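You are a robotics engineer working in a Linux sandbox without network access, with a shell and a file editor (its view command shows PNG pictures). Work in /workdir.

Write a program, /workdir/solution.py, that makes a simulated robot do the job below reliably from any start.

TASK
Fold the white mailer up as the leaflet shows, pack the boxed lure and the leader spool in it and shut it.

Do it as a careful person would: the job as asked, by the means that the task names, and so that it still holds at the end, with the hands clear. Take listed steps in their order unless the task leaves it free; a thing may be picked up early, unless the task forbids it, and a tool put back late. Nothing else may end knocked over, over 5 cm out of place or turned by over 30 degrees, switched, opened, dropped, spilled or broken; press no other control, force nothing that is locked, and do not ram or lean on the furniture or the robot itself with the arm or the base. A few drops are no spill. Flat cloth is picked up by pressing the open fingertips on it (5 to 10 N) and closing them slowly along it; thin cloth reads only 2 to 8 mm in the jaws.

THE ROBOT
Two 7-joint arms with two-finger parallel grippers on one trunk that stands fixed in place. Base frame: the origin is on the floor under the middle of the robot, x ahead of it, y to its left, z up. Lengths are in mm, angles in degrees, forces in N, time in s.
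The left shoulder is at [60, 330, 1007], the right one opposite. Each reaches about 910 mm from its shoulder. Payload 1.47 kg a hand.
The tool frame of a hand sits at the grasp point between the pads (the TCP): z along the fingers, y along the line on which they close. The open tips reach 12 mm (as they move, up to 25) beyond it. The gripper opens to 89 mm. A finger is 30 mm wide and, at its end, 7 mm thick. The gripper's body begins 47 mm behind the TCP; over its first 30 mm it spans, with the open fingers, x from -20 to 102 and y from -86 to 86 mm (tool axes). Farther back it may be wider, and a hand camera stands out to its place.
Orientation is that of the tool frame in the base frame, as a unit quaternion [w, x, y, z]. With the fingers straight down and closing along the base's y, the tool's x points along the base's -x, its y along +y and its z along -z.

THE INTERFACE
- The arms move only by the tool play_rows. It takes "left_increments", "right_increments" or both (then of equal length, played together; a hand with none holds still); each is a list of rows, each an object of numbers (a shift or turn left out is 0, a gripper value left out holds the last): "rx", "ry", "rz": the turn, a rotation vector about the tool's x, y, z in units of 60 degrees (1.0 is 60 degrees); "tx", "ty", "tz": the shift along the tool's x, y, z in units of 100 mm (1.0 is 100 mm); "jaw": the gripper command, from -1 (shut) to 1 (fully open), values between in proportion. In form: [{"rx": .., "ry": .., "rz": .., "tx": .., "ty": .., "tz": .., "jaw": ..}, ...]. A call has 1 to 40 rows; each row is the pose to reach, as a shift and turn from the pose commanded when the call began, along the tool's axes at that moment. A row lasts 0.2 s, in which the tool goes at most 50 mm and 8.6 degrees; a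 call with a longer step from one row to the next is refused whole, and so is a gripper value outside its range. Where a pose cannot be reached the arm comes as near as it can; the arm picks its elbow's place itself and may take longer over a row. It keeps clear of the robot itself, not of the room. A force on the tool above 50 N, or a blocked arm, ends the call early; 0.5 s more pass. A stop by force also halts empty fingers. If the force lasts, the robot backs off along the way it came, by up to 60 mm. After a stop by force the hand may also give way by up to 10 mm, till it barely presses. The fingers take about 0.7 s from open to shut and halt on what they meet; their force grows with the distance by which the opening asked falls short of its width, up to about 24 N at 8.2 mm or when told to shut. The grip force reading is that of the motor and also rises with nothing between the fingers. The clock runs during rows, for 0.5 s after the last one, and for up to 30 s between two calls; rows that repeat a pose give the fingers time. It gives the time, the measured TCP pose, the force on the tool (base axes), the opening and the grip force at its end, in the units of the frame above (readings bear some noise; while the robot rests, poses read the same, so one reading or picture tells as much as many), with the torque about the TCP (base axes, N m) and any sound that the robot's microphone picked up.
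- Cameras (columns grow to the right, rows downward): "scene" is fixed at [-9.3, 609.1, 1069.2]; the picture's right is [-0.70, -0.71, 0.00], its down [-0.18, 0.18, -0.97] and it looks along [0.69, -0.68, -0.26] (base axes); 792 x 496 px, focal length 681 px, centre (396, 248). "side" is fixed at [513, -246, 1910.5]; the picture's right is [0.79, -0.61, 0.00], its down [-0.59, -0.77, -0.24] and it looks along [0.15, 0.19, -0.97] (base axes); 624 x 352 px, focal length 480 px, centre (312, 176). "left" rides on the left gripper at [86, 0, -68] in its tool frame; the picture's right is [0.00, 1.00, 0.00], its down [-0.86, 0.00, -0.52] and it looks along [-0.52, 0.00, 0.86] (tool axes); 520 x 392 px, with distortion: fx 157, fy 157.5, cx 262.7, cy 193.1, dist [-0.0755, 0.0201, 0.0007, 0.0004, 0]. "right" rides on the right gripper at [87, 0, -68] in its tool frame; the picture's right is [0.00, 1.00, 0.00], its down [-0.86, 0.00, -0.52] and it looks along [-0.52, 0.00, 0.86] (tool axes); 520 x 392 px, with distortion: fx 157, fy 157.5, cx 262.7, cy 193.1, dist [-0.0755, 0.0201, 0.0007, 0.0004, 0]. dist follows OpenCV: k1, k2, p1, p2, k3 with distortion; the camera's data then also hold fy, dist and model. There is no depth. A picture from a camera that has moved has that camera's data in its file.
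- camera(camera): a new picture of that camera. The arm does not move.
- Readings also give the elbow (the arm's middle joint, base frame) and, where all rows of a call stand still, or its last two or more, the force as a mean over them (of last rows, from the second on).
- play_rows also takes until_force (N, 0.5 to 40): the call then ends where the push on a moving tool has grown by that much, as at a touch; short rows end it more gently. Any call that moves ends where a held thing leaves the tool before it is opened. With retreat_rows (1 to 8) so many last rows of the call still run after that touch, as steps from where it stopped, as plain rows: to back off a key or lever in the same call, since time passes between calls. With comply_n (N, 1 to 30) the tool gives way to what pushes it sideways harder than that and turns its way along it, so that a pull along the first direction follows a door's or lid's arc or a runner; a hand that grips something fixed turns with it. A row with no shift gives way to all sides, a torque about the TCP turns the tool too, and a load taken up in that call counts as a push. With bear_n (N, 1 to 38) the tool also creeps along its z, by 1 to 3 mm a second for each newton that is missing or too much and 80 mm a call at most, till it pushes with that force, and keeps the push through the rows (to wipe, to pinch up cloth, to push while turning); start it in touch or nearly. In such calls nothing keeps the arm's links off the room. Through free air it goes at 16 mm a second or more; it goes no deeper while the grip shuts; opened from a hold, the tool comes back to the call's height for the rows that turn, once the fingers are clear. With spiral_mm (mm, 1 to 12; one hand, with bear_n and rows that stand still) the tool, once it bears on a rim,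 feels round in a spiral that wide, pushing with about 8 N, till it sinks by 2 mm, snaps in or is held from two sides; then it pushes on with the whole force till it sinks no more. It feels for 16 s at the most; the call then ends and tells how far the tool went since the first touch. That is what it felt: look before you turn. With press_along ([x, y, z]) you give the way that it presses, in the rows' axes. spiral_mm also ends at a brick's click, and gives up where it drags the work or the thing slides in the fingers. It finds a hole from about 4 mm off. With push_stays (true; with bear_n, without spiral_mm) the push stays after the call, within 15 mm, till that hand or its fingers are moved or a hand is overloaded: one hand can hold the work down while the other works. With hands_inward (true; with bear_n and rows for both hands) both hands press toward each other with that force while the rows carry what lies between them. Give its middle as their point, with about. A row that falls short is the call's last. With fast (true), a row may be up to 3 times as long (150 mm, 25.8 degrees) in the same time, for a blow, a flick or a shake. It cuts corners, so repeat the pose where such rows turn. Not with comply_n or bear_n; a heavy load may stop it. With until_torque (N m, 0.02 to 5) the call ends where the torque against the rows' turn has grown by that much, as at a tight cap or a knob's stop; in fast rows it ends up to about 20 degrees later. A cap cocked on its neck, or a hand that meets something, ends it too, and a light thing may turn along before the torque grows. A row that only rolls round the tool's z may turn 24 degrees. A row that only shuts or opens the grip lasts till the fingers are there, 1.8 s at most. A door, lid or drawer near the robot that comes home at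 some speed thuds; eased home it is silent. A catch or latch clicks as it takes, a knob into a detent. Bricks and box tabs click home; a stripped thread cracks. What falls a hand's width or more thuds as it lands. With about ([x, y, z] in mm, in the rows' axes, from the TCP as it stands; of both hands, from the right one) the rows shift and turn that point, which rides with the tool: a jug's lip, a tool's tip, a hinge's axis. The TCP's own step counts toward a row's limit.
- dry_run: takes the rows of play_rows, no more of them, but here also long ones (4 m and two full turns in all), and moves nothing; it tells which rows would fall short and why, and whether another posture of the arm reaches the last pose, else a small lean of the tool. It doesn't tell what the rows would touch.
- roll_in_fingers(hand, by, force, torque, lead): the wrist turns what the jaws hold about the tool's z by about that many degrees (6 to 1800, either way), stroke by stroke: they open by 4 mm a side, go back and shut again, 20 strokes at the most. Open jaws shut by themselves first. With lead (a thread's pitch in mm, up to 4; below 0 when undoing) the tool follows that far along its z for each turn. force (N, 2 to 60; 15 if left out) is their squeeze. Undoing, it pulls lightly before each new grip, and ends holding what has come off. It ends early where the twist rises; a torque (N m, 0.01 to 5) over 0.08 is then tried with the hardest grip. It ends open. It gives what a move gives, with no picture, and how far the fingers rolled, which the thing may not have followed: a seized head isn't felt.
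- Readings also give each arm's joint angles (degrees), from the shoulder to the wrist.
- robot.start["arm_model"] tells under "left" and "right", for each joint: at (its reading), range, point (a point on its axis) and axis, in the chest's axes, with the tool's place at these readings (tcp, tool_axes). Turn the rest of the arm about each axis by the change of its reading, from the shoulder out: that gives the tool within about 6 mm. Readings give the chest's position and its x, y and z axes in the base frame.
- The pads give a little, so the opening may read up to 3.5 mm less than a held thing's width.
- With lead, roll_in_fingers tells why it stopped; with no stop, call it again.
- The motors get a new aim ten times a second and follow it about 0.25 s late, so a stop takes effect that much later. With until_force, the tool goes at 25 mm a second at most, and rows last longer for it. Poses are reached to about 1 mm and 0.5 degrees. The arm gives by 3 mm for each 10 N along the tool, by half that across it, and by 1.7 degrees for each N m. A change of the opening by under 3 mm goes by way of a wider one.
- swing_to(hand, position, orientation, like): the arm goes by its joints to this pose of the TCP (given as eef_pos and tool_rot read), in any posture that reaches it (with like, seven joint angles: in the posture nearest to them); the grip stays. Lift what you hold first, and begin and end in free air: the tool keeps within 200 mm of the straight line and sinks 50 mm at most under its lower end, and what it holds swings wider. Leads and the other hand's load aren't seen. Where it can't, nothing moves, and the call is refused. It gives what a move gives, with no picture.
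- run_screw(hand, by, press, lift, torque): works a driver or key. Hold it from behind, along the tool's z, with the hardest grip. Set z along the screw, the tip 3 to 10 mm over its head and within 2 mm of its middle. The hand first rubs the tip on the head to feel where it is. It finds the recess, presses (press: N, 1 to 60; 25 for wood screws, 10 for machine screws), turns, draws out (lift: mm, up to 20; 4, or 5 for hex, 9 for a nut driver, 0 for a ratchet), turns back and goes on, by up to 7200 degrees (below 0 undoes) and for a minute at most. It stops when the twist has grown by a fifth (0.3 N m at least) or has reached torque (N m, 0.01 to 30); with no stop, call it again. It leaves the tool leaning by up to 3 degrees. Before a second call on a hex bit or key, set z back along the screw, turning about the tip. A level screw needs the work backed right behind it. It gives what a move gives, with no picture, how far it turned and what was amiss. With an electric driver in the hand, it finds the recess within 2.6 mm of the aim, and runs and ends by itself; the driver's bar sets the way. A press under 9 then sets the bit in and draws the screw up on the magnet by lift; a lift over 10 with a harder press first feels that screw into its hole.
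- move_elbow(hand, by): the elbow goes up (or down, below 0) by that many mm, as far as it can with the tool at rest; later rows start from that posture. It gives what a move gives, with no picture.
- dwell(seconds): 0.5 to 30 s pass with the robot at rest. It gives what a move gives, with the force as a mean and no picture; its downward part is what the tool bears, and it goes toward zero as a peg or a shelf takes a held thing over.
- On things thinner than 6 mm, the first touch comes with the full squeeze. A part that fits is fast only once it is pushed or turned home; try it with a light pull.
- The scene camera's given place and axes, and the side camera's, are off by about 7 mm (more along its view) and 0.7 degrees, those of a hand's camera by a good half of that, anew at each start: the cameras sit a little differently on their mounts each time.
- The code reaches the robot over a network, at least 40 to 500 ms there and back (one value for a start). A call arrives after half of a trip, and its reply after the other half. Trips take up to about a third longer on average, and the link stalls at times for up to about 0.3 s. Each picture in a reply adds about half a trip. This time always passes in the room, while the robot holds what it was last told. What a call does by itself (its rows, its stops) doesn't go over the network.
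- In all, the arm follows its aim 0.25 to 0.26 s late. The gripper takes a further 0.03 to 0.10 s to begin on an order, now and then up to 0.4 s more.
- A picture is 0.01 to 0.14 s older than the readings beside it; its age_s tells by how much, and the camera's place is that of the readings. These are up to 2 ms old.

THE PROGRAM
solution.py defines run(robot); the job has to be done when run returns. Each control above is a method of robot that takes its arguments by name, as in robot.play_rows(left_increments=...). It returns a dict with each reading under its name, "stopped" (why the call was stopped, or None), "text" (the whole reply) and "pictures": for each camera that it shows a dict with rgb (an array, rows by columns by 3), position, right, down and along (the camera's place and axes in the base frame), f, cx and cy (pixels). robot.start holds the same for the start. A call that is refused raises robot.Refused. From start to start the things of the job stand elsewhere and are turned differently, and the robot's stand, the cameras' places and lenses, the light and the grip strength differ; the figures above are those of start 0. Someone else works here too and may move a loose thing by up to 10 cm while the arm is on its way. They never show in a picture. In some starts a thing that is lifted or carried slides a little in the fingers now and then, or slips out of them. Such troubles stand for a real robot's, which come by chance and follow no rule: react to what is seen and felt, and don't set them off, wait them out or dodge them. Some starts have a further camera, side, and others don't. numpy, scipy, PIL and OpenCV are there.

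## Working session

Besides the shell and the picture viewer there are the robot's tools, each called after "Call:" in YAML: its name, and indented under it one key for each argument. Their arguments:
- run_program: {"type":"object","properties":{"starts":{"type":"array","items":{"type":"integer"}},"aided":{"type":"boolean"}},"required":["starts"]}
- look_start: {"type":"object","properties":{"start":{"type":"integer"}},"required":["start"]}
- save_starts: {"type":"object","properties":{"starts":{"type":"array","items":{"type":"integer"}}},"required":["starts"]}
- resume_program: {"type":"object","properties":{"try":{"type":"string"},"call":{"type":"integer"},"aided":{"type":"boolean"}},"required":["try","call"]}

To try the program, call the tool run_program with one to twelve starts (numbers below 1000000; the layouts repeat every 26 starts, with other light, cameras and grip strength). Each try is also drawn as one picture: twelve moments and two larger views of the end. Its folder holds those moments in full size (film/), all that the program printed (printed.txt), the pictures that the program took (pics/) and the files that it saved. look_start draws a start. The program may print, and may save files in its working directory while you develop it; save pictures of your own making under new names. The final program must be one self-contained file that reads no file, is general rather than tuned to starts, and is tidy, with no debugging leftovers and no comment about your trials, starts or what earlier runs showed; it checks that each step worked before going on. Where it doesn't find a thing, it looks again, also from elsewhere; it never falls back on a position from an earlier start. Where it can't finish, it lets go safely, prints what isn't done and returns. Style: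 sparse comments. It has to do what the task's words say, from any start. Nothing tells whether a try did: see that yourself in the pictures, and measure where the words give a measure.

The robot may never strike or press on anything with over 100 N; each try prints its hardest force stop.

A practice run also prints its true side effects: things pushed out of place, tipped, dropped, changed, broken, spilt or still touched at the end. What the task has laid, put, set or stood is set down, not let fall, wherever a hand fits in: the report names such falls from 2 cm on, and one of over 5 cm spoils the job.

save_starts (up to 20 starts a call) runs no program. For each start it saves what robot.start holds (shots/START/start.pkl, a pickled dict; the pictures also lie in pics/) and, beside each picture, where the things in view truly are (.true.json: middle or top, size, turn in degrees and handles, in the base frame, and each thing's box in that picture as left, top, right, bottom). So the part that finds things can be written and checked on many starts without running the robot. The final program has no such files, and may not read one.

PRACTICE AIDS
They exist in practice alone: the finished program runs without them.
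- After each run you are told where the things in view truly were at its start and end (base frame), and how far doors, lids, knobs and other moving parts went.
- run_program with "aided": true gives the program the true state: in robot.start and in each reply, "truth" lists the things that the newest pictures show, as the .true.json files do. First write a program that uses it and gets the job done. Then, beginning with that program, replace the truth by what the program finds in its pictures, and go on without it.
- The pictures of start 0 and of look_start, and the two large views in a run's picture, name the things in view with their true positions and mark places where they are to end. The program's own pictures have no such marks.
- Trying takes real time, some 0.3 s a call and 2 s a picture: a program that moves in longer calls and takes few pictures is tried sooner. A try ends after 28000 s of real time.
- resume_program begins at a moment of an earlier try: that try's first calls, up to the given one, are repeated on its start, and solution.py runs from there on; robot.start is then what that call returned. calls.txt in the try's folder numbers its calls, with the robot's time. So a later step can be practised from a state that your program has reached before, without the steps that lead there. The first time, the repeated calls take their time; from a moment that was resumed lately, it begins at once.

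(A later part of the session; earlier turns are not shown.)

```bash
cd /workdir; sed -n 470,900p solution.py
```

```text
        R, t, facing = turns[OWNER], shifts[OWNER], sides[OWNER]
        spots = SPOTS + np.outer(facing, [0, 0, CARD / 2])
        uv, along, outer = (self.project(np.einsum('nij,nj->ni', R, spots + d) + t)
                            for d in (0, np.cross(OUTWARD, [0, 0, 1]), OUTWARD))
        normal = (along - uv) @ [[0, 1], [-1, 0]]
        spacing = np.linalg.norm(normal, axis=1)
        normal *= (np.sign(np.sum(normal * (outer - uv), 1)) / (spacing + 1e-9))[:, None]
        offsets = np.arange(-reach - 3, reach + 3.1, .5)
        line = uv[:, None] + offsets[:, None] * normal[:, None]
        covered = sample(self.paint(turns, shifts + normals * sides[:, None] * CARD / 2, 4), 4 * line) > 0
        usable = ~covered[:, (offsets > .2) & (offsets < 5)].any(1) & covered[:, abs(offsets + 2) < .6].all(1)
        names = np.array(list(PANELS))[OWNER]
        ridge = (names == self.name + ' outer') & (abs(SPOTS[:, 1]) == TOP_Y) & (facing < 0) & (state[self.name + ' top'] > 60)
        usable = (usable | ridge) & (sample(self.clear, line)[:, abs(offsets) < 4].min(1) > .9) & (spacing > .1) & (abs(heights[OWNER]) > 45)
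        rising = np.where(ridge[:, None], .5 * sample(self.bright, line),
                          np.clip(sample(self.warm, line) - self.wood[0], -.4, .05))
        steps = np.stack([rising[:, k + 2:k + 6].mean(1) - rising[:, k - 5:k - 1].mean(1) - .006 * abs(offsets[k])
                          for k in range(6, len(offsets) - 6)], 1)
        first = uv + offsets[6 + steps.argmax(1), None] * normal
        near = np.arange(-3, 3.1, .5)
        rgb = sample(self.rgb, first[:, None] + near[:, None] * normal[:, None]) + 4
        ratio = rgb[:, -2:, 0].sum(1) / rgb[:, -2:, 2].sum(1)
        card = np.where(ridge[:, None], -rgb[..., 1], ratio[:, None] * rgb[..., 2] - rgb[..., 0])
        slope = (card[:, :-2] - card[:, 2:])[:, 1:-1]
        peak = np.maximum(slope - .5 * slope.max(1, keepdims=True), 1e-6)
        found = usable & (steps.max(1) > .1) & (slope.max(1) > 2) & (ridge | (abs(np.log(ratio) - self.wood[0]) < .25))
        places = first + (peak @ near[2:-2] / peak.sum(1))[:, None] * normal
        return np.flatnonzero(found), spots[found], places[found], normal[found]


class Sight:
    """What is known of the mailer, the table and the cameras."""

    def __init__(self):
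        keys = [*PANELS, 'x', 'y', 'heading', *((name, k) for name in NAME.values() for k in MOUNT)]
        self.state = {**dict.fromkeys(keys, 0.), 'z': USUAL_TABLE}
        self.bare = self.edge = None

    def mosaic(self, views, images, points):
        """The pictures laid on a plane; nearer views count for more."""
        total, weight = 0, 1e-9
        for view, image in zip(views, images):
            uv, ray = view.project(points), points - view.at
            w = sample(view.clear, uv) * (ray @ view.R[2] > 20) * (300 / np.linalg.norm(ray, axis=2)) ** 4
            total, weight = total + w * sample(np.float32(image), uv), weight + w
        return np.float32(total / weight)

    def find_blank(self, views):
        """Match the flat blank's shape, with wood around it, in every heading."""
        points = grid(self.state['z'])
        card = self.mosaic(views, [np.minimum(v.pale(.25), v.bright > v.wood[2] - .2) for v in views], points)
        score, *place = best_match(points, [(card / 2, CORNERS)], range(-180, 180, 4), 20)
        if score > .6:
            self.state.update(zip(PLACE, place))
            self.refine(views, {'x': 20, 'y': 20, 'heading': 6}, dict(self.state))
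        return score > .6

    def find_item(self, view, item, packed=False):
        """Match the item's coloured mark and its body, coarsely and then finely. On card only the mark shows, in glare only the body."""
        view.aim(self.state)
        tint = view.tint(item)
        mark, body = (tint, item.mark), (np.maximum(view.pale(.3), tint if item is LURE else 0), item.body)
        z = self.state['z'] + item.height + CARD * packed
        for cues, enough in [([mark], .15)] if packed else [([mark, body], .15), ([body], .76)]:
            points = grid(z, (self.state['x'] - 100, self.state['y'] - 100), (100, 100), 2) if packed else grid(z)
            headings = range(0, 360, 10)
            for _ in range(2):
                marks = [(self.mosaic([view], [image], points), [outline]) for image, outline in cues]
                score, x, y, heading = best_match(points, marks, headings if item is LURE else [0], 12)
                points, headings = grid(z, (x - 90, y - 90), (181, 181), 1), heading + np.arange(-10, 11)
            if score > enough:
                return Frame(x, y, self.state['z'], heading)

    def footprint(self):
        mask = np.zeros(MAP_SIZE, np.uint8)
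        for R, t, corners in zip(*placed(self.state), CORNERS):
            cv2.fillPoly(mask, [np.int32(cells(corners @ R.T + t))], 1)
        return mask

    def map_table(self, views):
        """Note where the table is bare, so that pale things elsewhere are not taken for card."""
        images = [np.where(v.bright > v.wood[2] - .9, v.pale(.22), 1).astype(np.float32) for v in views]
        wood = cv2.morphologyEx(np.uint8(self.mosaic(views, images, grid(self.state['z'])) < -.5), cv2.MORPH_OPEN, np.ones((5, 5)))
        top = cv2.fillConvexPoly(np.zeros_like(wood), cv2.convexHull(cv2.findNonZero(wood)), 1)
        bare = cv2.morphologyEx(wood | cv2.dilate(self.footprint(), np.ones((9, 9))), cv2.MORPH_CLOSE, np.ones((17, 17)))
        self.bare = np.float32(cv2.erode(bare & top, np.ones((5, 5))))
        self.edge = MAP_CORNER[0] + CELL * np.percentile(wood.argmax(0)[wood.any(0)], 30)

    def evidence(self, view):
        """1 where the picture shows card before the table, -1 where it shows lit wood, else 0."""
        lit = np.clip((view.bright - view.wood[2] + .6) / .2, 0, 1)
        return view.clear * np.maximum(view.pale(.13), -lit) * sample(self.bare, np.clip(cells(view.on_plane(self.state['z'])), -9, 999))

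    def search(self, views, doubts):
        """Try each uncertain value over its range and keep the one that best covers card and no wood."""
        state, expected = self.state, dict(self.state)
        maps = [self.evidence(view) for view in views]

        def score(k, value):
            panels = placed({**state, k: value})
            masks = [view.paint(*panels) for view in views]
            return (sum(cv2.mean(m, mask)[0] * cv2.countNonZero(mask) for m, mask in zip(maps, masks))
                    - 12 * np.log1p(((value - expected[k]) / doubts[k]) ** 2))
        for width in (3, 1.5, .6):
            for k, doubt in doubts.items():
                values = state[k] + doubt * width * np.linspace(-1, 1, 13)
                if k in PANELS:
                    values = np.clip(values, -60 if 'ear' in k else -6, 135)
                state[k] = max(values, key=lambda value: score(k, value))

    def refine(self, views, doubts, expected):
        """Fit the outline by robust least squares. Tells how many edge points agree."""
        doubts = {**doubts, **{(k, 'bleed'): .3 for k in range(len(views))}}
        state = {**dict.fromkeys(doubts, 0.), **self.state}
        keys, spread = list(doubts), np.array(list(doubts.values()), float)
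        prior = np.array([expected.get(k, 0) for k in keys])

        def misfit(state):
            turns, shifts = placed(state)
            out = []
            for k, (view, (i, spots, uv, normal)) in enumerate(zip(views, edges)):
                view.aim(state)
                points = np.einsum('nij,nj->ni', turns[OWNER[i]], spots) + shifts[OWNER[i]]
                out.append(np.sum((view.project(points) - uv) * normal, 1) + state[k, 'bleed'])
            return np.concatenate(out)
        for reach, tolerance in ((6, 3), (4, 1.5), (3, .8), (2, .6)):
            for view in views:
                view.aim(state)
            edges = [view.edges(state, reach) for view in views]
            for _ in range(2):
                r = misfit(state)
                J = np.array([(misfit({**state, k: state[k] + .01 * s}) - r) * 100 for k, s in zip(keys, spread)])
                weighted = J / (1 + (r / tolerance) ** 2) ** 2 / (1.5 * tolerance) ** 2
                values = np.array([state[k] for k in keys])
                inverse = np.linalg.inv(weighted @ J.T + np.eye(len(keys)))
                state.update(zip(keys, values - spread * (inverse @ (weighted @ r + (values - prior) / spread))))
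        self.state.update({k: state[k] for k in self.state})
        return int(np.sum(abs(misfit(state)) < 1))

    def track(self, view, doubts):
        """Fit the mailer near where it was, and failing that farther off. Tells whether it fits."""
        expected, seen = dict(self.state), self.evidence(view)
        for wide in (1, 8):
            wider = {k: doubt * (wide if k in PLACE else 1) for k, doubt in doubts.items()}
            self.search([view], wider)
            matched = self.refine([view], wider, expected)
            shape = view.paint(*placed(self.state)) > 0
            card = (seen > .5) & (cv2.dilate(np.uint8(shape), np.ones((31, 31))) > 0)
            overlap = np.sum(card & shape) / (1 + np.sum(card | shape & (seen < -.5)))
            if matched > 30 and overlap > .75:
                return True
            self.state.update(expected)
        return False


# ---------------------------------------------------------------- looking and holding; ways are written for the left hand

SURVEY = (pose(500, 230, 260, az=90, w=89), pose(520, 380, 250, az=-90, w=89), pose(520, 280, 250, az=-150, w=89))
LOOKS = (pose(0, 185, 245, (0, 12), 90, 89), pose(-60, 215, 265, (0, 12), 90, 89))
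PAST_LID = pose(-90, 170, 190, (0, 20), 90, 45)


class Bench:
    def __init__(self, robot):
        self.arms, self.sight = Arms(robot), Sight()
        self.state = self.sight.state
        self.slack, self.holds = {}, dict.fromkeys(NAME)

    @property
    def box(self):
        return frame_of(self.state)

    @property
    def table(self):
        return Frame(0, 0, self.state['z'], 0)

    def move(self, ways, **options):
        self.arms.move({h: [self.box.pose(p, h) for p in way] for h, way in ways.items()}, **options)

    def go(self, h, way, **options):
        self.move({h: way}, **options)

    def at(self, h):
        p = self.arms.aim[h].copy()
        p[:3], p[3:5], p[5] = self.box.local(p[:3]), p[3:5] @ self.box.R[:2, :2], p[5] - self.box.heading
        return mirrored(p, h)

    def aside(self, h, az=None, w=None):
        """Wait beside the work, where there is room to turn the hand."""
        p = mirrored(self.arms.aim[h], h)
        q = pose(450, 255, 215, az=np.clip(p[5], -150, 120), w=p[6] if w is None else w)
        self.arms.go(h, [self.table.pose(q, h)], speed=45)
        q[5] = np.clip(q[5] if az is None else az, -150, 120)
        self.arms.swing(h, self.table.pose(q, h))

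    def reach(self, h, p, over=150, rest=0):
        if abs(self.at(h)[5] - p[5]) > 100:
            self.aside(h, p[5], p[6])
        self.go(h, [shifted(p, z=max(over - p[2], 0)), p], speed=35, rest=rest)

    def rise(self, h, to=150):
        p = self.at(h)
        if p[6] > 0:
            p[6] = min(p[6] + 5, 89)
        self.go(h, [shifted(p, z=10), shifted(p, z=max(to - p[2], 10))])

    def view(self, h):
        return View(h, {**self.arms.reply, **self.arms.robot.camera(camera=NAME[h])}, self.state)

    def views_from(self, p):
        self.arms.move({h: [self.table.pose(p, h)] for h in NAME}, speed=45)
        return [self.view(h) for h in NAME]

    def stand_by(self, h, p=LOOKS[0]):
        if np.abs(self.at(h) - p)[:7].max() > 20:
            self.reach(h, p)

    def look(self, h, worked=()):
        """See the mailer from above one side. The creases just worked come with the angles that they should have."""
        self.state.update(worked)
        doubts = {**dict.fromkeys(worked, 25), 'x': 4, 'y': 4, 'heading': 2}
        doubts.update({k: doubt for k, doubt in self.slack.items() if k not in worked})
        self.slack.update(dict.fromkeys(worked, 6))
        for p in LOOKS:
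            self.stand_by(h, p)
            view = self.view(h)
            if self.sight.track(view, doubts):
                return view
        raise Failed('the mailer cannot be made out')

    def bear(self, h, p, force):
        self.reach(h, shifted(p, z=12))
        self.go(h, [shifted(p, z=-.3 * force)], speed=5, rest=2)
        self.arms.press(h, force, 3)

    def on_floor(self, h):
        self.bear(h, pose(20, 45, CARD, (5, 0), -180, 50), 22)

    def on_flap(self, h):
        self.bear(h, pose(0, 168, CARD, (0, 20), 90, 70), 25)

    def on_side(self, h, x=-3, w=70, force=22):
        """Bear on the top of a side wall, clear of the lid's way."""
        p = pose(x, 87, HEIGHT + CARD + 3.5, (0, 25), 90, w, edge=-1)
        self.reach(h, shifted(p, y=10, z=25))
        self.go(h, [shifted(p, z=8)], speed=10, rest=1)
        self.go(h, [shifted(p, z=-4)], speed=4, rest=2)
        self.arms.press(h, force, 3)

    @property
    def front_load(self):
        """Bearing on the front wall would tip the box while that wall juts over the table's edge."""
        return 12 if self.state['x'] - WALL_X > self.sight.edge + 3 else 0

    def on_front(self, h):
        """Pinch the front wall upright and bear on it."""
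        loose, load = self.state['front'] < 82, self.front_load
        p = pose(-WALL_X - 1, 37, 36, (0, 28), 90, 66 if loose else 38)
        self.reach(h, PAST_LID)
        self.reach(h, shifted(p, x=-14 if loose else -8, z=-5))
        self.go(h, [shifted(p, x=-6, w=36), shifted(p, w=12)] + [shifted(p, z=-k * load / 6, w=0) for k in (0, 0, 0, 1, 2)],
                speed=5, rest=2)
        self.arms.press(h, load)
        self.state['front'], self.slack['front'] = 90, 1.5

    def pinching(self, h):
        return 1.5 < self.arms.width(h) < 6

    def holding(self, h):
        down = self.arms.force(h)[2]
        return self.pinching(h) and down > self.front_load - 9 if self.holds[h] == self.on_front else down > 7

    def let_go(self, h):
        hold, self.holds[h] = self.holds[h], None
        if hold == self.on_front:
            p = shifted(self.at(h), z=3, w=30)
            self.go(h, [shifted(p, w=0), p, p, shifted(p, x=-5, z=35), shifted(p, x=-25, z=150 - p[2]), PAST_LID])
        elif hold:
            self.rise(h)

    def keep(self, h, hold):
        """Have this hand hold the mailer that way, and see with the other where the mailer then is."""
        for _ in range(4):
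            if self.holds[h] == hold and self.holding(h):
                return
            self.let_go(h)
            if self.holds[-h]:
                self.let_go(-h)
                self.look(-h)
            self.stand_by(-h)
            self.holds[h] = hold
            hold(h)
            self.look(-h)
        raise Failed('the mailer cannot be held')

    def draw_box(self, h, x):
        """The hand that pinches the front wall slides the box to where the next folds are in easy reach."""
        self.keep(h, self.on_front)
        p = self.at(h)
        self.go(h, [shifted(p, z=2)], speed=4)
        self.state.update(x=max(x, self.sight.edge + 72), y=MIDDLE, heading=0)
        self.go(h, [shifted(p, z=2), p], speed=15, rest=2)
        self.arms.press(h, 12)
        self.look(-h)

    def back_off(self):
        """Free both hands from wherever a move has ended."""
        for h in sorted(NAME, key=lambda h: self.holds[h] is not None):
            p = self.at(h)
            p[6] = min(p[6] + 25, 89)
            out = backed(p, 30)
            for way in [] if self.holds[h] or p[2] > 200 else [[p, p], [out], [shifted(out, y=60, z=max(160 - out[2], 0))]]:
                with suppress(Failed):
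                    self.go(h, way, speed=15)
            with suppress(Failed):
                self.let_go(h)
            self.aside(h)

    def work(self, h, hold, fold, worked, done):
        """One hand holds and the other folds, again and again till the fold is felt and seen to be done."""
        for attempt in range(4):
            try:
                self.keep(-h, hold)
                felt = fold(h, attempt)
            except Failed as problem:
                print('backing off:', problem)
                self.back_off()
                felt = False
            self.look(h, worked)
            if done(felt):
                return
        raise Failed(f'the {next(iter(worked))} will not stay folded')


# ---------------------------------------------------------------- making room and squaring up the blank

MIDDLE, FLAT_X, SIDES_X, LID_WORK_X = 10, 505, 592, 542
PIVOT, TURNING_PLACE, SWEEP = np.array([40, 0, CARD]), np.array([585, 0]), 255
WORK_AREA = [(x, MIDDLE + s * y) for x, y in ((400, 265), (640, 265), (730, 205)) for s in NAME]


def from_shoulder(h, points):
    return np.asarray(points)[..., :2] - [60, 330 * h]


class Layout(Bench):
    def __init__(self, robot):
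        super().__init__(robot)
        self.places = {}

    @property
    def flat_x(self):
        """The front wall has to jut over the table's edge, and the lid has to be in reach."""
        return np.clip(FLAT_X, self.sight.edge + 25, self.sight.edge + 77)

    def find_blank(self, views=()):
        if views and self.sight.find_blank(views):
            return
        for p in SURVEY:
            if self.sight.find_blank(self.views_from(p)):
                return
        raise Failed('the flat mailer is not in sight')

    def find(self, item, views=()):
        for p in (None, *SURVEY):
            views = views if p is None else self.views_from(p)
            found = [(place, view) for view in views if (place := self.sight.find_item(view, item))]
            if found:
                self.places[item.name] = min(found, key=lambda f: np.linalg.norm(f[0].origin - f[1].at))[0]
                return
        raise Failed(f'the {item.name} is not in sight')

    def still_there(self, h, item, within):
        """Look at the item from where the hand is, and if it is gone look for it from above."""
        was, view = self.places[item.name], self.view(h)
        now = self.sight.find_item(view, item)
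        if not now:
            self.rise(h, 120)
            self.aside(h)
            self.find(item)
            return False
        self.places[item.name] = now
        return np.linalg.norm(now.origin - was.origin) < within and abs(wrap(now.heading - was.heading, 180)) < within

    def survey(self):
        for h in NAME:
            self.arms.swing(h, self.table.pose(SURVEY[0], h))
        views = self.views_from(SURVEY[0]) + self.views_from(SURVEY[1])
        self.find_blank(views[:2])
        self.feel_table(LEFT if self.state['y'] > 0 else RIGHT)
        self.sight.map_table(views)
        for item in (LURE, SPOOL):
            self.find(item, views)

    def feel_table(self, h):
        p = pose(*self.box.point(PIVOT) + [-30, 40 * h, 0])
        self.arms.go(h, [shifted(p, z=120), shifted(p, z=40)], speed=40)
        if not self.arms.touch(h, [shifted(p, z=-50)], 3):
            raise Failed('the table is not felt')
        self.arms.press(h, 6)
        self.state['z'] = self.arms.measured(h, p)[2] - CARD
        self.rise(h, 120)

    def berth(self, h, item, zone):
        """The nearest spot on bare table that is outside the zone and in easy reach; None if the item lies well."""
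        at, radius = self.places[item.name].origin, np.abs(item.body).max()
        gap = room_in(cv2.fillConvexPoly(np.ones(MAP_SIZE, np.uint8), cv2.convexHull(np.int32(cells(zone))), 0))
        if sample(gap, [[cells(at)]])[0, 0] > .7 * radius and np.linalg.norm(from_shoulder(h, at)) < 690:
            return None
        spots = grid(at[2])
        fit = (gap > radius + 10) & (room_in(self.sight.bare) > radius + 15) & (np.linalg.norm(from_shoulder(h, spots), axis=2) < 640)
        if not fit.any():
            raise Failed(f'there is no room for the {item.name}')
        spots, near_card = spots[fit], np.maximum(radius - room_in(1 - self.sight.footprint()), 0)
        ways = at + (spots - at)[:, None] * np.linspace(0, 1, 12)[:, None]
        return spots[np.argmin(np.linalg.norm(spots - at, axis=1) + sample(near_card, cells(ways)).sum(1))]

    def turn_to(self, h, p):
        if abs(self.arms.aim[h][5] - p[5]) > 100:
            self.aside(h, h * p[5], p[6])

    def drag(self, h, item, to):
        """A fingertip presses on the item and draws it along the table."""
        out = from_shoulder(h, self.places[item.name].origin)
        far = np.linalg.norm(out)
        az = np.degrees(np.arctan2(out[1], out[0]))
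        on_top = pose(0, 0, item.height, turn_z(az)[:2, :2] @ [-np.clip((far - 660) / 4, 8, 45), 15 * h], az, edge=-1)
        self.turn_to(h, on_top)
        self.arms.go(h, [shifted(shifted(on_top, *self.places[item.name].origin), *(-50 * out / far), 90)], speed=35)
        if not self.still_there(h, item, 30):
            return
```

```bash
cd /workdir; sed -n 900,1314p solution.py
```

```text
            return
        at = self.places[item.name].origin
        p = shifted(on_top, *at)
        self.arms.go(h, [shifted(p, z=25), shifted(p, z=8)], speed=15)
        if self.arms.touch(h, [shifted(p, z=-8)], 3):
            self.arms.press(h, 6)
            self.arms.go(h, [shifted(self.arms.aim[h], *(1.15 * (to - at)))], speed=10, rest=2)
            self.places[item.name] = Frame(*to, self.places[item.name].heading)
        self.arms.go(h, [shifted(self.arms.aim[h], z=110)])
        self.still_there(h, item, 0)

    def park(self, item, zone=WORK_AREA):
        """See to it that the item lies outside the zone and in reach of a hand. Tells which hand."""
        for _ in range(6):
            h = LEFT if self.places[item.name].origin[1] > MIDDLE else RIGHT
            to = self.berth(h, item, zone)
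            if to is None:
                return h
            self.drag(h, item, to)
        raise Failed(f'the {item.name} cannot be moved')

    def slide(self, shift, turn):
        """Both hands press on the flat blank and draw it along the table."""
        start = self.box.point(PIVOT)

        def at(h, f, z):
            a = turn * (f - .5)
            return pose(*(start + f * shift + turn_z(a) @ [0, 112 * h, z]), turn_z(a)[:2, :2] @ [-10, 0], a, edge=-1)
        self.arms.move({h: [at(h, 0, 70), at(h, 0, 10)] for h in NAME}, speed=40)
        self.arms.move({h: [at(h, 0, -3)] for h in NAME}, speed=5, rest=1)
        self.arms.move({h: [at(h, f, -3) for f in np.linspace(0, 1, 9)[1:]] for h in NAME}, speed=12, rest=1)
        self.arms.move({h: [at(h, 1, 10), at(h, 1, 90)] for h in NAME}, speed=40)

    def square_up(self):
        """The fingertips slip, so each stroke goes farther than the blank."""
        for _ in range(14):
            turn, pivot = wrap(-self.box.heading), self.box.point(PIVOT)[:2]
            shift = (TURNING_PLACE if abs(turn) > 45 else [self.flat_x + PIVOT[0], MIDDLE]) - pivot
            if abs(turn) < 3 and np.all(np.abs(shift) < [6, 15]):
                return
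            if abs(turn) > 45 and np.linalg.norm(shift) > 45:
                turn = 0
            self.slide(np.append(np.clip(1.6 * shift, [-110, -90], [60, 90]), 0), np.clip(1.8 * turn, -90, 90))
            self.find_blank()
        raise Failed('the flat mailer cannot be squared up')

    def calibrate(self):
        """Seen from all round, the blank shows how the cameras sit on the hands."""
        views = [view for az in (90, -20, -140) for view in self.views_from(pose(self.state['x'] - 5, 170, 190, az=az, w=89))]
        mounts = {(name, k): doubt for name in NAME.values() for k, doubt in MOUNT.items()}
        self.sight.find_blank(views[:2])
        if self.sight.refine(views, {'x': 20, 'y': 20, 'heading': 6, **mounts}, {k: self.state[k] for k in PLACE}) < 300:
            raise Failed('the flat mailer is not seen well enough')

    def lay_out(self):
        self.survey()
        zone = [*WORK_AREA, *self.box.point(np.vstack(CORNERS))[:, :2], (self.flat_x + 293, MIDDLE)]
        if abs(wrap(self.box.heading)) > 45:
            zone += list(TURNING_PLACE + oval(SWEEP, SWEEP)[:, :2])
        for item in (LURE, SPOOL):
            self.park(item, zone)
        self.find_blank()
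        self.square_up()
        self.calibrate()
        self.square_up()


# ---------------------------------------------------------------- folding, packing and shutting

SPRUNG, LOCKED = (52, 56, 38), (89.6, 81, 98)  # a side's outer, top and inner creases
TUCKED = 119


def on_wall(a, r, hinge):
    """Distance from the middle and height of a point on the outer face of a wall that is raised by a."""
    return hinge + r * cos(a) + CARD / 2 * sin(a), CARD / 2 + r * sin(a) - CARD / 2 * cos(a)


def on_roll(a, r, lean, az, w):
    """The pose with a fingertip r along an upright side's inner wall, when that is bent over by a."""
    y, z = on_wall(90 + a, r, np.interp(a, [70, 120], [91, 88]))
    return pose(np.interp(az, [-180, -90], [-8, -2]), y + 4 * (a < 85) * -cos(az), z + 63, (0, lean), az, w, pad=1, edge=-sin(az))


def on_lid(back, lid, r, d=0):
    """The point r along the lid and d on its inner side, and the lid's axes (along, left, inner side)."""
    R = turn_y(-back - lid)
    return np.array([WALL_X + HEIGHT * cos(back), 0, CARD / 2 + HEIGHT * sin(back)]) + R @ [r, 0, d], R


class Job(Layout):
    """A crease springs back by about half, so each is bent well past the angle that it is to keep."""

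    def fold_front(self, h, _):
        def at(a, r=49):
            x, z = on_wall(a, r, WALL_X)
            return pose(-x, 45, z, (-30, 10), -180, edge=-1)
        self.reach(h, at(-22, 90))
        self.go(h, [at(a) for a in span(-25, 45, 7)], speed=8, rest=2)
        self.go(h, [at(a) for a in span(45, 150, 10)], speed=10, rest=3)
        self.go(h, [at(a) for a in span(146, 66, 12)] + [shifted(at(66), x=-25), shifted(at(66), x=-25, z=100)], speed=25)

    def break_back(self, h, attempt):
        """A pad lifts the flat lid's edge by friction, so that a fingertip fits under it afterwards."""
        def at(a, into, twist=0):
            x, y = np.array([WALL_X + 162 * cos(a), 102]) - into * np.array([cos(18), sin(18)])
            return pose(x, y, 162 * sin(a) - .5, turn_z(18)[:2, :2] @ [5, twist], 108, 70, pad=-1)
        into = (6, 8, 5, 10)[attempt]
        self.reach(h, shifted(at(0, -6), z=12), 110)
        self.go(h, [at(0, -6), at(0, -6), at(0, into)], speed=3, rest=2)
        self.go(h, [at(4.5, into), at(4.5, into, 28)], speed=5, turn=5, rest=2)
        self.go(h, [at(a, into, 28) for a in span(5, 64, 3.5)], speed=11, rest=2)
        off = at(30, -15, 28)
        self.go(h, [at(a, 2, 28) for a in span(64, 30, 6)] + [off, shifted(off, y=90, z=30)], speed=25)

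    def flip_back(self, h, _):
        def at(a, out=0):
            r, drop, y = (np.interp(a, [70, 95, 115, 135, 146], v) for v in
                          ([167, 150, 135, 90, 50], [18, 0, 0, 0, 0], [97, 97, 70, 30, 10]))
            return pose(WALL_X + r * cos(a) + out, y, r * sin(a) - drop + 2, (0, 20), 0, edge=-1)
        first = np.clip(self.state['back'] - 3, 14, 17)
        self.go(h, [shifted(at(first, 15), y=90, z=50), shifted(at(first, 15), y=60), at(first, 15)], rest=1)
        self.go(h, [at(a) for a in span(first, 150, 5.5)], speed=25, rest=2)
        self.go(h, [at(166)], speed=4, rest=12)
        self.go(h, [at(175)], speed=2, rest=28)
        self.go(h, [at(a) for a in span(166, 88, 6)] + [at(88, 20), shifted(at(88, 20), y=120)], speed=30)

    def fold_ear(self, h, end):
        """end is 1 for the back wall's ear and -1 for the front wall's."""
        def at(a, gap=0):
            lean = (np.interp(a, [10, 100, 135], [0, -24, -28]), np.interp(a, [60, 135], [40, 32])) if end > 0 else (0, 15)
            r = np.interp(a, [30, 110], [43, 37])
            normal = np.array([end * cos(a), sin(a), 0])
            clear = np.abs(normal @ axes(pose(0, 0, 0, lean, 90))[:, :2]) @ [15, 6.5] + CARD / 2 + gap
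            x, y, _ = [end * (WALL_X + 2 - r * sin(a)), EAR_Y + r * cos(a), 0] + clear * normal
            return pose(x, y, 20, lean, 90)
        first = -40 if end > 0 else -5
        start, off = shifted(at(first), x=22 * end, y=-6 * (end > 0)), shifted(at(60, 20), y=30)
        self.reach(h, shifted(start, y=60 if end > 0 else 0))
        self.go(h, [start] + [at(a) for a in span(first, 145, 14)], speed=12, rest=2)
        self.go(h, [at(a) for a in span(145, 60, 15)] + [at(60, 20), off, shifted(off, z=130)], speed=30)

    def fold_ears(self, h, _):
        for end in (1, -1):
            self.fold_ear(h, end)
        return True

    def break_side(self, h, _):
        """A pad lifts the flat edge by friction till the top crease gives; then the jaws raise the whole side."""
        def walk(a, into, twist=0):
            r = EDGE_Y - SIDE_Y - into
            return pose(-15, SIDE_Y + r * cos(a), r * sin(a) - .5, (twist, 10), 0, 46, pad=1)

        def under(y, z):
            return pose(-15, y, z, (8, 14), 0, 46, pad=1)

        def lift(a, w=0):
            lean = np.interp(a, [45, 74], [10, -3])
            return pose(-15, SIDE_Y + HEIGHT * cos(a) + 3 + .6 * lean, HEIGHT * sin(a) + 35, (8, lean), 0, w, pad=1)
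        self.reach(h, shifted(walk(0, -9), z=12))
        self.go(h, [walk(0, -9), walk(0, -9), walk(0, 5)], speed=3, rest=2)
        self.go(h, [walk(5, 6.5), walk(5, 6.5, 25), walk(12, 7.5, 25), walk(20, 8, 22), walk(28, 9.5, 17)], speed=6, turn=5, rest=2)
        self.go(h, [walk(32, 16, 15), walk(36, 27, 12)], speed=7, rest=2)
        self.go(h, [under(205, 62), under(235, 45), under(230, 10)], speed=14, rest=1)
        self.go(h, [under(214, 10), under(204, 26), under(186, 36)], speed=7, rest=2)
        self.go(h, [lift(4, 22), lift(4)], speed=8, rest=3)
        self.go(h, [lift(a) for a in span(4, 74, 6)], speed=7, rest=2)
        self.go(h, [lift(a) for a in span(74, 36, 8)] + [shifted(lift(36, 30), y=10)] * 2, speed=10)
        self.go(h, [shifted(lift(36, 46), y=28, z=45), shifted(lift(36, 46), y=60, z=60)])

    def start_roll(self, h):
        """A fingertip raises the side and bends its inner wall over the ears, till the jaws straddle both walls."""
        def lift(a):
            return pose(-2, *on_wall(a, 55, SIDE_Y), (0, np.interp(a, [42, 75], [45, 35])), -90, 50, pad=1, edge=1)
        self.reach(h, shifted(lift(26), y=75, z=8), 110)
        self.go(h, [shifted(lift(26), y=40)] + [lift(a) for a in span(26, 90, 8)], speed=10, rest=2)
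        for steps in ([(0, 5, 35, -90, 50), (18, 15, 35, -90, 50), (32, 22, 32, -90, 50), (45, 27, 28, -90, 50)],
                      [(58, 32, 20, -90, 52), (70, 36, 10, -100, 54)], [(82, 41, 8, -180, 58)], [(92, 43, 6, -180, 58)]):
            self.go(h, [on_roll(*step) for step in steps], speed=6, rest=2)

    def resume_roll(self, h):
        """One finger raises a side that has sprung back half rolled; the other then passes over its inner wall."""
        def lift(a, w=89):
            lean, az, gap = (np.interp(a, [55, 90], v) for v in ([4, 14], [-180, -168], [0, 2.5]))
            y, z = on_wall(a, HEIGHT, SIDE_Y)
            return pose(-13, y + gap, z - 7, (0, lean), az, w, pad=-1)
        self.reach(h, shifted(lift(48), y=12))
        self.go(h, [lift(a) for a in span(48, 90, 6)], speed=6, rest=2)
        self.go(h, [lift(90, w) for w in span(89, 54, 7)], rest=2)

    def lock_side(self, h):
        """Roll the inner wall down, squeeze it to the outer one and push its tabs home."""
        def clamp(z, w):
            return pose(-8, SIDE_Y + CARD / 2 - max(w, 9) / 2, z, az=-180, w=w)
        down = [on_roll(110, 45, 3, -180, 51), on_roll(135, 48, 0, -180, 42), on_roll(155, 54, 0, -180, 31)]
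        self.go(h, down, speed=6, rest=2)
        for _ in range(3):
            # The tabs drag on the floor, so the jaws rise as they close.
            for z, w in ((7, 30), (8, 26), (9.5, 22), (11, 18), (12, 14), (13, 9), (14, 0)):
                self.go(h, [clamp(z, w)], speed=2, rest=2)
            if self.arms.width(h) < 13:
                break
            self.go(h, [clamp(14, 36)], rest=2)
        else:
            self.go(h, down[1::-1] + [on_roll(80, 45, 8, -180, 75), shifted(on_roll(60, 45, 4, -180, 89), z=15)], speed=8)
            return self.rise(h)
        for z in (7, 1, -5, -9, -13):
            self.go(h, [clamp(z, 4)], speed=2, rest=3)
            if self.clicked or self.arms.force(h)[2] > 26:
                break
        free = shifted(clamp(8, 0), y=-3, w=30)
        self.go(h, [clamp(8, 4), free, free, shifted(free, z=70)], speed=12, rest=1)
        if not self.clicked:
            self.go(h, [clamp(z, 0) for z in (78, 78, 78, 68, 62, 57)], speed=3, rest=3)
        self.rise(h)

    @property
    def clicked(self):
        return self.arms.sounds.count('click') >= 2

    def raise_walls(self):
        angle = self.state
        self.work(LEFT, self.on_floor, self.fold_front, {'front': 74}, lambda _: angle['front'] > 50)
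        self.work(LEFT, self.on_floor, self.break_back, {'back': 22, 'lid': 0}, lambda _: angle['back'] > 14)
        self.work(LEFT, self.on_flap, self.flip_back, {'back': 97, 'lid': 0, 'front': 60, 'left back ear': -40, 'right back ear': -40},
                  lambda _: angle['back'] > 65)
        self.draw_box(LEFT, SIDES_X)

    def make_side(self, h):
        angle = self.state
        back, front, outer, top, inner = (f'{NAME[h]} {k}' for k in ('back ear', 'front ear', 'outer', 'top', 'inner'))
        shape = {outer: 33, top: 27, inner: 4}

        def roll(h, _):
            (self.resume_roll if shape[inner] > 30 else self.start_roll)(h)
            shape.update(zip(shape, SPRUNG))
            self.lock_side(h)
            shape.update(zip(shape, LOCKED if self.clicked else SPRUNG))
        self.work(h, self.on_front, self.fold_ears, {back: 77, front: 77, 'back': 88},
                  lambda swept: swept and min(angle[back], angle[front]) > 40)
        self.work(h, self.on_front, self.break_side, shape, lambda _: angle[outer] > 15)
        self.arms.sounds = ''
        self.work(h, self.on_front, roll, shape, lambda _: self.clicked)
        for crease, value in zip((back, front, *shape), (90, 90, *LOCKED)):
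            angle[crease] = value
            del self.slack[crease]

    def pick(self, item):
        """Look from above, look again just before the fingers go down, and grip. Tells the hand."""
        for _ in range(6):
            h = self.park(item)

            def over(z, w=item.width + 30):
                place = self.places[item.name]
                az = 30 + wrap(h * place.heading - 30, 180) if item is LURE else -140
                return pose(*place.origin + [0, 0, z], az=h * az, w=w)
            self.turn_to(h, over(0))
            self.arms.go(h, [over(117), over(67)], speed=35)
            if self.still_there(h, item, 6) and not self.arms.touch(h, [over(40), over(7)], 8):
                self.arms.go(h, [over(7, item.width), over(7, 0)], rest=4)
                if self.carrying(h, item):
                    self.arms.go(h, [over(19, 0)], speed=8)
                    return h
                self.arms.go(h, [over(7)], rest=2)
            self.rise(h, 117)
        raise Failed(f'the {item.name} cannot be gripped')

    def carrying(self, h, item):
        return abs(self.arms.width(h) - item.width) < 5

    def seen_inside(self, h, item):
        for hand in (h, -h):
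            place = self.sight.find_item(self.look(hand), item, packed=True)
            if place and np.all(np.abs(self.box.local(place.origin)[:2]) < [WALL_X, SIDE_Y]):
                return place

    def put_in(self, item, x, z, az):
        """Carry the item low beside the box and lower it in by feel. Tells the hand and where the item then lies."""
        way = [pose(x, 200, 19, az=np.clip(az, -140, 90)), pose(x, 165, 90, az=az), pose(x, 0, 90, az=az)]
        for _ in range(4):
            h = self.pick(item)
            self.look(-h)
            self.go(h, way, speed=20)
            if self.carrying(h, item):
                self.arms.touch(h, [self.box.pose(pose(x, 0, z, az=az), h)], 8)
            landed = self.carrying(h, item) and self.at(h)[2] < 40
            if self.carrying(h, item) and not landed:
                self.go(h, way[::-1] + [shifted(way[0], y=40, z=-11)], speed=15)
            p = shifted(self.at(h), w=item.width + 9)
            self.go(h, [p], rest=3)
            self.go(h, [shifted(p, z=25), shifted(p, x=-25, z=100)], speed=12)
            seen = self.seen_inside(h, item)
            if seen or landed:
                return h, seen
            self.find(item)
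        raise Failed(f'the {item.name} cannot be put in')

    def push_back(self, h):
        """A fingertip slides the lure to the back wall, where the hand itself has no room."""
        self.holds[-h] = self.on_side
        self.on_side(-h, -20, 30, 12)
        self.reach(h, pose(-40, 0, 50, (12, 0), 90))
        self.go(h, [pose(-47, 0, 26, (12, 0), 90), pose(-46, 0, 14, (12, 0), 90)], speed=5, rest=2)
        self.go(h, [pose(-28, 0, 12, (3, 0), 90), pose(-10, 0, 12, (-5, 0), 90), pose(4, 0, 13, (-10, 0), 90)], speed=6, rest=2)
        self.go(h, [pose(-5, 0, 16, (-8, 0), 90), pose(-10, 0, 110, (-8, 0), 90), pose(-30, 90, 200, (0, 10), 90)])
        self.let_go(-h)

    def pack_lure(self):
        for h in NAME:
            self.let_go(h)
            self.stand_by(h)
        h, seen = self.put_in(LURE, -13, 19, 90)
        for _ in range(2):
            if not seen or -20 < self.box.local(seen.origin)[0] < 24:
                self.push_back(h)
                seen = self.seen_inside(h, LURE)

    def pack_spool(self):
        self.put_in(SPOOL, -22, 11, -180)

    def break_tuck(self, h, _):
        """Tells whether the flap was still in the jaws when it was bent farthest."""
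        def grip(a, w=0):
            crease, R = on_lid(86, -min(a / 8, 8), TUCK_X - LID_X)
            R = R @ turn_y(-a)
            return oriented(crease + R @ [17, 35, 0], R @ turn_y(90) @ axes(pose(0, 0, 0, (0, 42), 90)), 90, w)
        self.reach(h, shifted(grip(0, 50), y=110, z=12), 200)
        self.go(h, [grip(0, 50), grip(0)], speed=15, rest=3)
        self.go(h, [grip(a) for a in span(0, 104, 5)], turn=6, rest=2)
        bent, off = self.pinching(h), backed(grip(58, 40), 70)
        self.go(h, [grip(a) for a in span(104, 58, 6)] + [grip(58, 40)] * 2 + [off, shifted(off, y=80)], speed=20)
        return bent

    def fold_wing(self, h, _):
        """The lid gives way, so the finger's way is wider than the wing's arc. Tells whether the jaws shut on both."""
        def at(x, y, w=60):
            return pose(x, y, 122, (0, 45), 90, w, pad=1, edge=-1)
        self.reach(h, shifted(at(100, 118), y=45, z=20), 190)
        self.go(h, [at(100, 118), at(80, 118), at(42, 118), at(26, 108), at(20, 95), at(24, 82), at(30, 66, 55),
                    at(42, 52, 40), at(54, 45, 24), at(62, 44, 8)], speed=7, rest=2)
        self.go(h, [at(66, 44, 0)], rest=25)
        flat = self.arms.width(h) > 4.5
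        self.go(h, [at(40, 52, 50), at(28, 70, 65), at(22, 95, 70), at(15, 115, 70), shifted(at(15, 155, 70), z=40)], speed=20)
        return flat

    def shut(self, h, _):
        def on_tuck(lid, tuck, r, gap=0):
            crease, R = on_lid(90, lid, TUCK_X - LID_X)
            place = crease + R @ turn_y(-tuck) @ [r, 0, -CARD / 2 - gap]
            return pose(*(place + [np.interp(lid + tuck, [75, 100], [6, 0]), 0, 0]), (-8, 0), 90, 60, pad=1)

        def across(lid, deeper):
            """One fingertip holds the tuck flap bent, the other lies on the lid."""
            p = on_tuck(lid, np.interp(lid, [4, 25, 66, 78], [112, TUCKED, TUCKED, 104]), np.interp(lid, [35, 60, 78], [38, 31, 20]))
            hinge, R = on_lid(90, lid, 0, -CARD / 2)
            return shifted(p, x=deeper, w=(hinge - p[:3]) @ R[:, 2] / (np.array([cos(8), 0, sin(8)]) @ R[:, 2]))

        def on_top(lid, r):
            return pose(*on_lid(90, lid, r, -CARD / 2)[0], (0, 0), 90, 89, pad=-1)
        lid = np.clip(self.state['lid'] - 6, 0, 44)
        self.reach(h, shifted(on_tuck(lid - 4, 42, 44, 14), y=110), 230)
        self.go(h, [on_tuck(lid - 4, 42, 44, 14)])
        self.go(h, [on_tuck(lid + np.interp(a, [48, 70, 112], [-3, 0, 4]), a, np.interp(a, [48, 70, 112], [44, 43, 38]))
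                    for a in span(48, 112, 3.6)], speed=6, rest=2)
        for deeper in (0, 4, 8):
            self.go(h, [across(a, deeper) for a in span(lid + 4, 69, 3)], speed=6, rest=2)
            if self.arms.force(h)[2] < 9:
                break
            lid = 40
            self.go(h, [across(a, deeper) for a in span(69, 44, 3)], speed=6)
        self.go(h, [across(a, deeper) for a in span(69, 78, 3)], speed=6, rest=2)
        p = across(78, deeper)
        self.go(h, [shifted(p, x=-3, z=4, w=p[6] + 3), on_top(76, 60)], speed=7, rest=2)
        self.go(h, [on_top(a, a - 16) for a in span(76, 93, 3)], speed=4, rest=2)
        self.arms.press(h, 12)
        self.let_go(-h)
        self.rise(h)

    def close(self):
        angle = self.state
        self.draw_box(LEFT, LID_WORK_X)
        self.work(RIGHT, self.on_front, self.fold_wing, {'right wing': 102}, bool)
        self.work(LEFT, self.on_front, self.break_tuck, {'tuck': 52}, bool)
        self.work(LEFT, self.on_front, self.fold_wing, {'left wing': 102}, bool)
        self.work(RIGHT, self.on_side, self.shut, {'lid': 90, 'tuck': 88}, lambda _: angle['lid'] > 80 and angle['tuck'] > 72)
        self.stand_by(LEFT)

    def give_up(self):
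        """Set down what a hand still carries, then clear both hands."""
        for h in NAME:
            if self.arms.aim[h][6] == 0 and self.arms.width(h) > 30:
                with suppress(Failed):
                    self.arms.touch(h, [shifted(self.arms.aim[h], z=7 - self.at(h)[2])], 5)
                    self.arms.go(h, [shifted(self.arms.aim[h], w=self.arms.width(h) + 10)], rest=3)
        with suppress(Failed):
            self.back_off()


def run(robot):
    job = Job(robot)
    steps = [('lay out the work', job.lay_out),
             ('raise the front and back walls', job.raise_walls),
             ('fold the right side', lambda: job.make_side(RIGHT)),
             ('fold the left side', lambda: job.make_side(LEFT)),
             ('pack the boxed lure', job.pack_lure),
             ('pack the leader spool', job.pack_spool),
             ('shut the lid', job.close)]
    for k, (_, step) in enumerate(steps):
        try:
            step()
        except Failed as problem:
            job.give_up()
            print(f'Stopped: {problem}. Not done: ' + ', '.join(name for name, _ in steps[k:]) + '.')
            return
    print('The mailer is folded, packed and shut.')
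```

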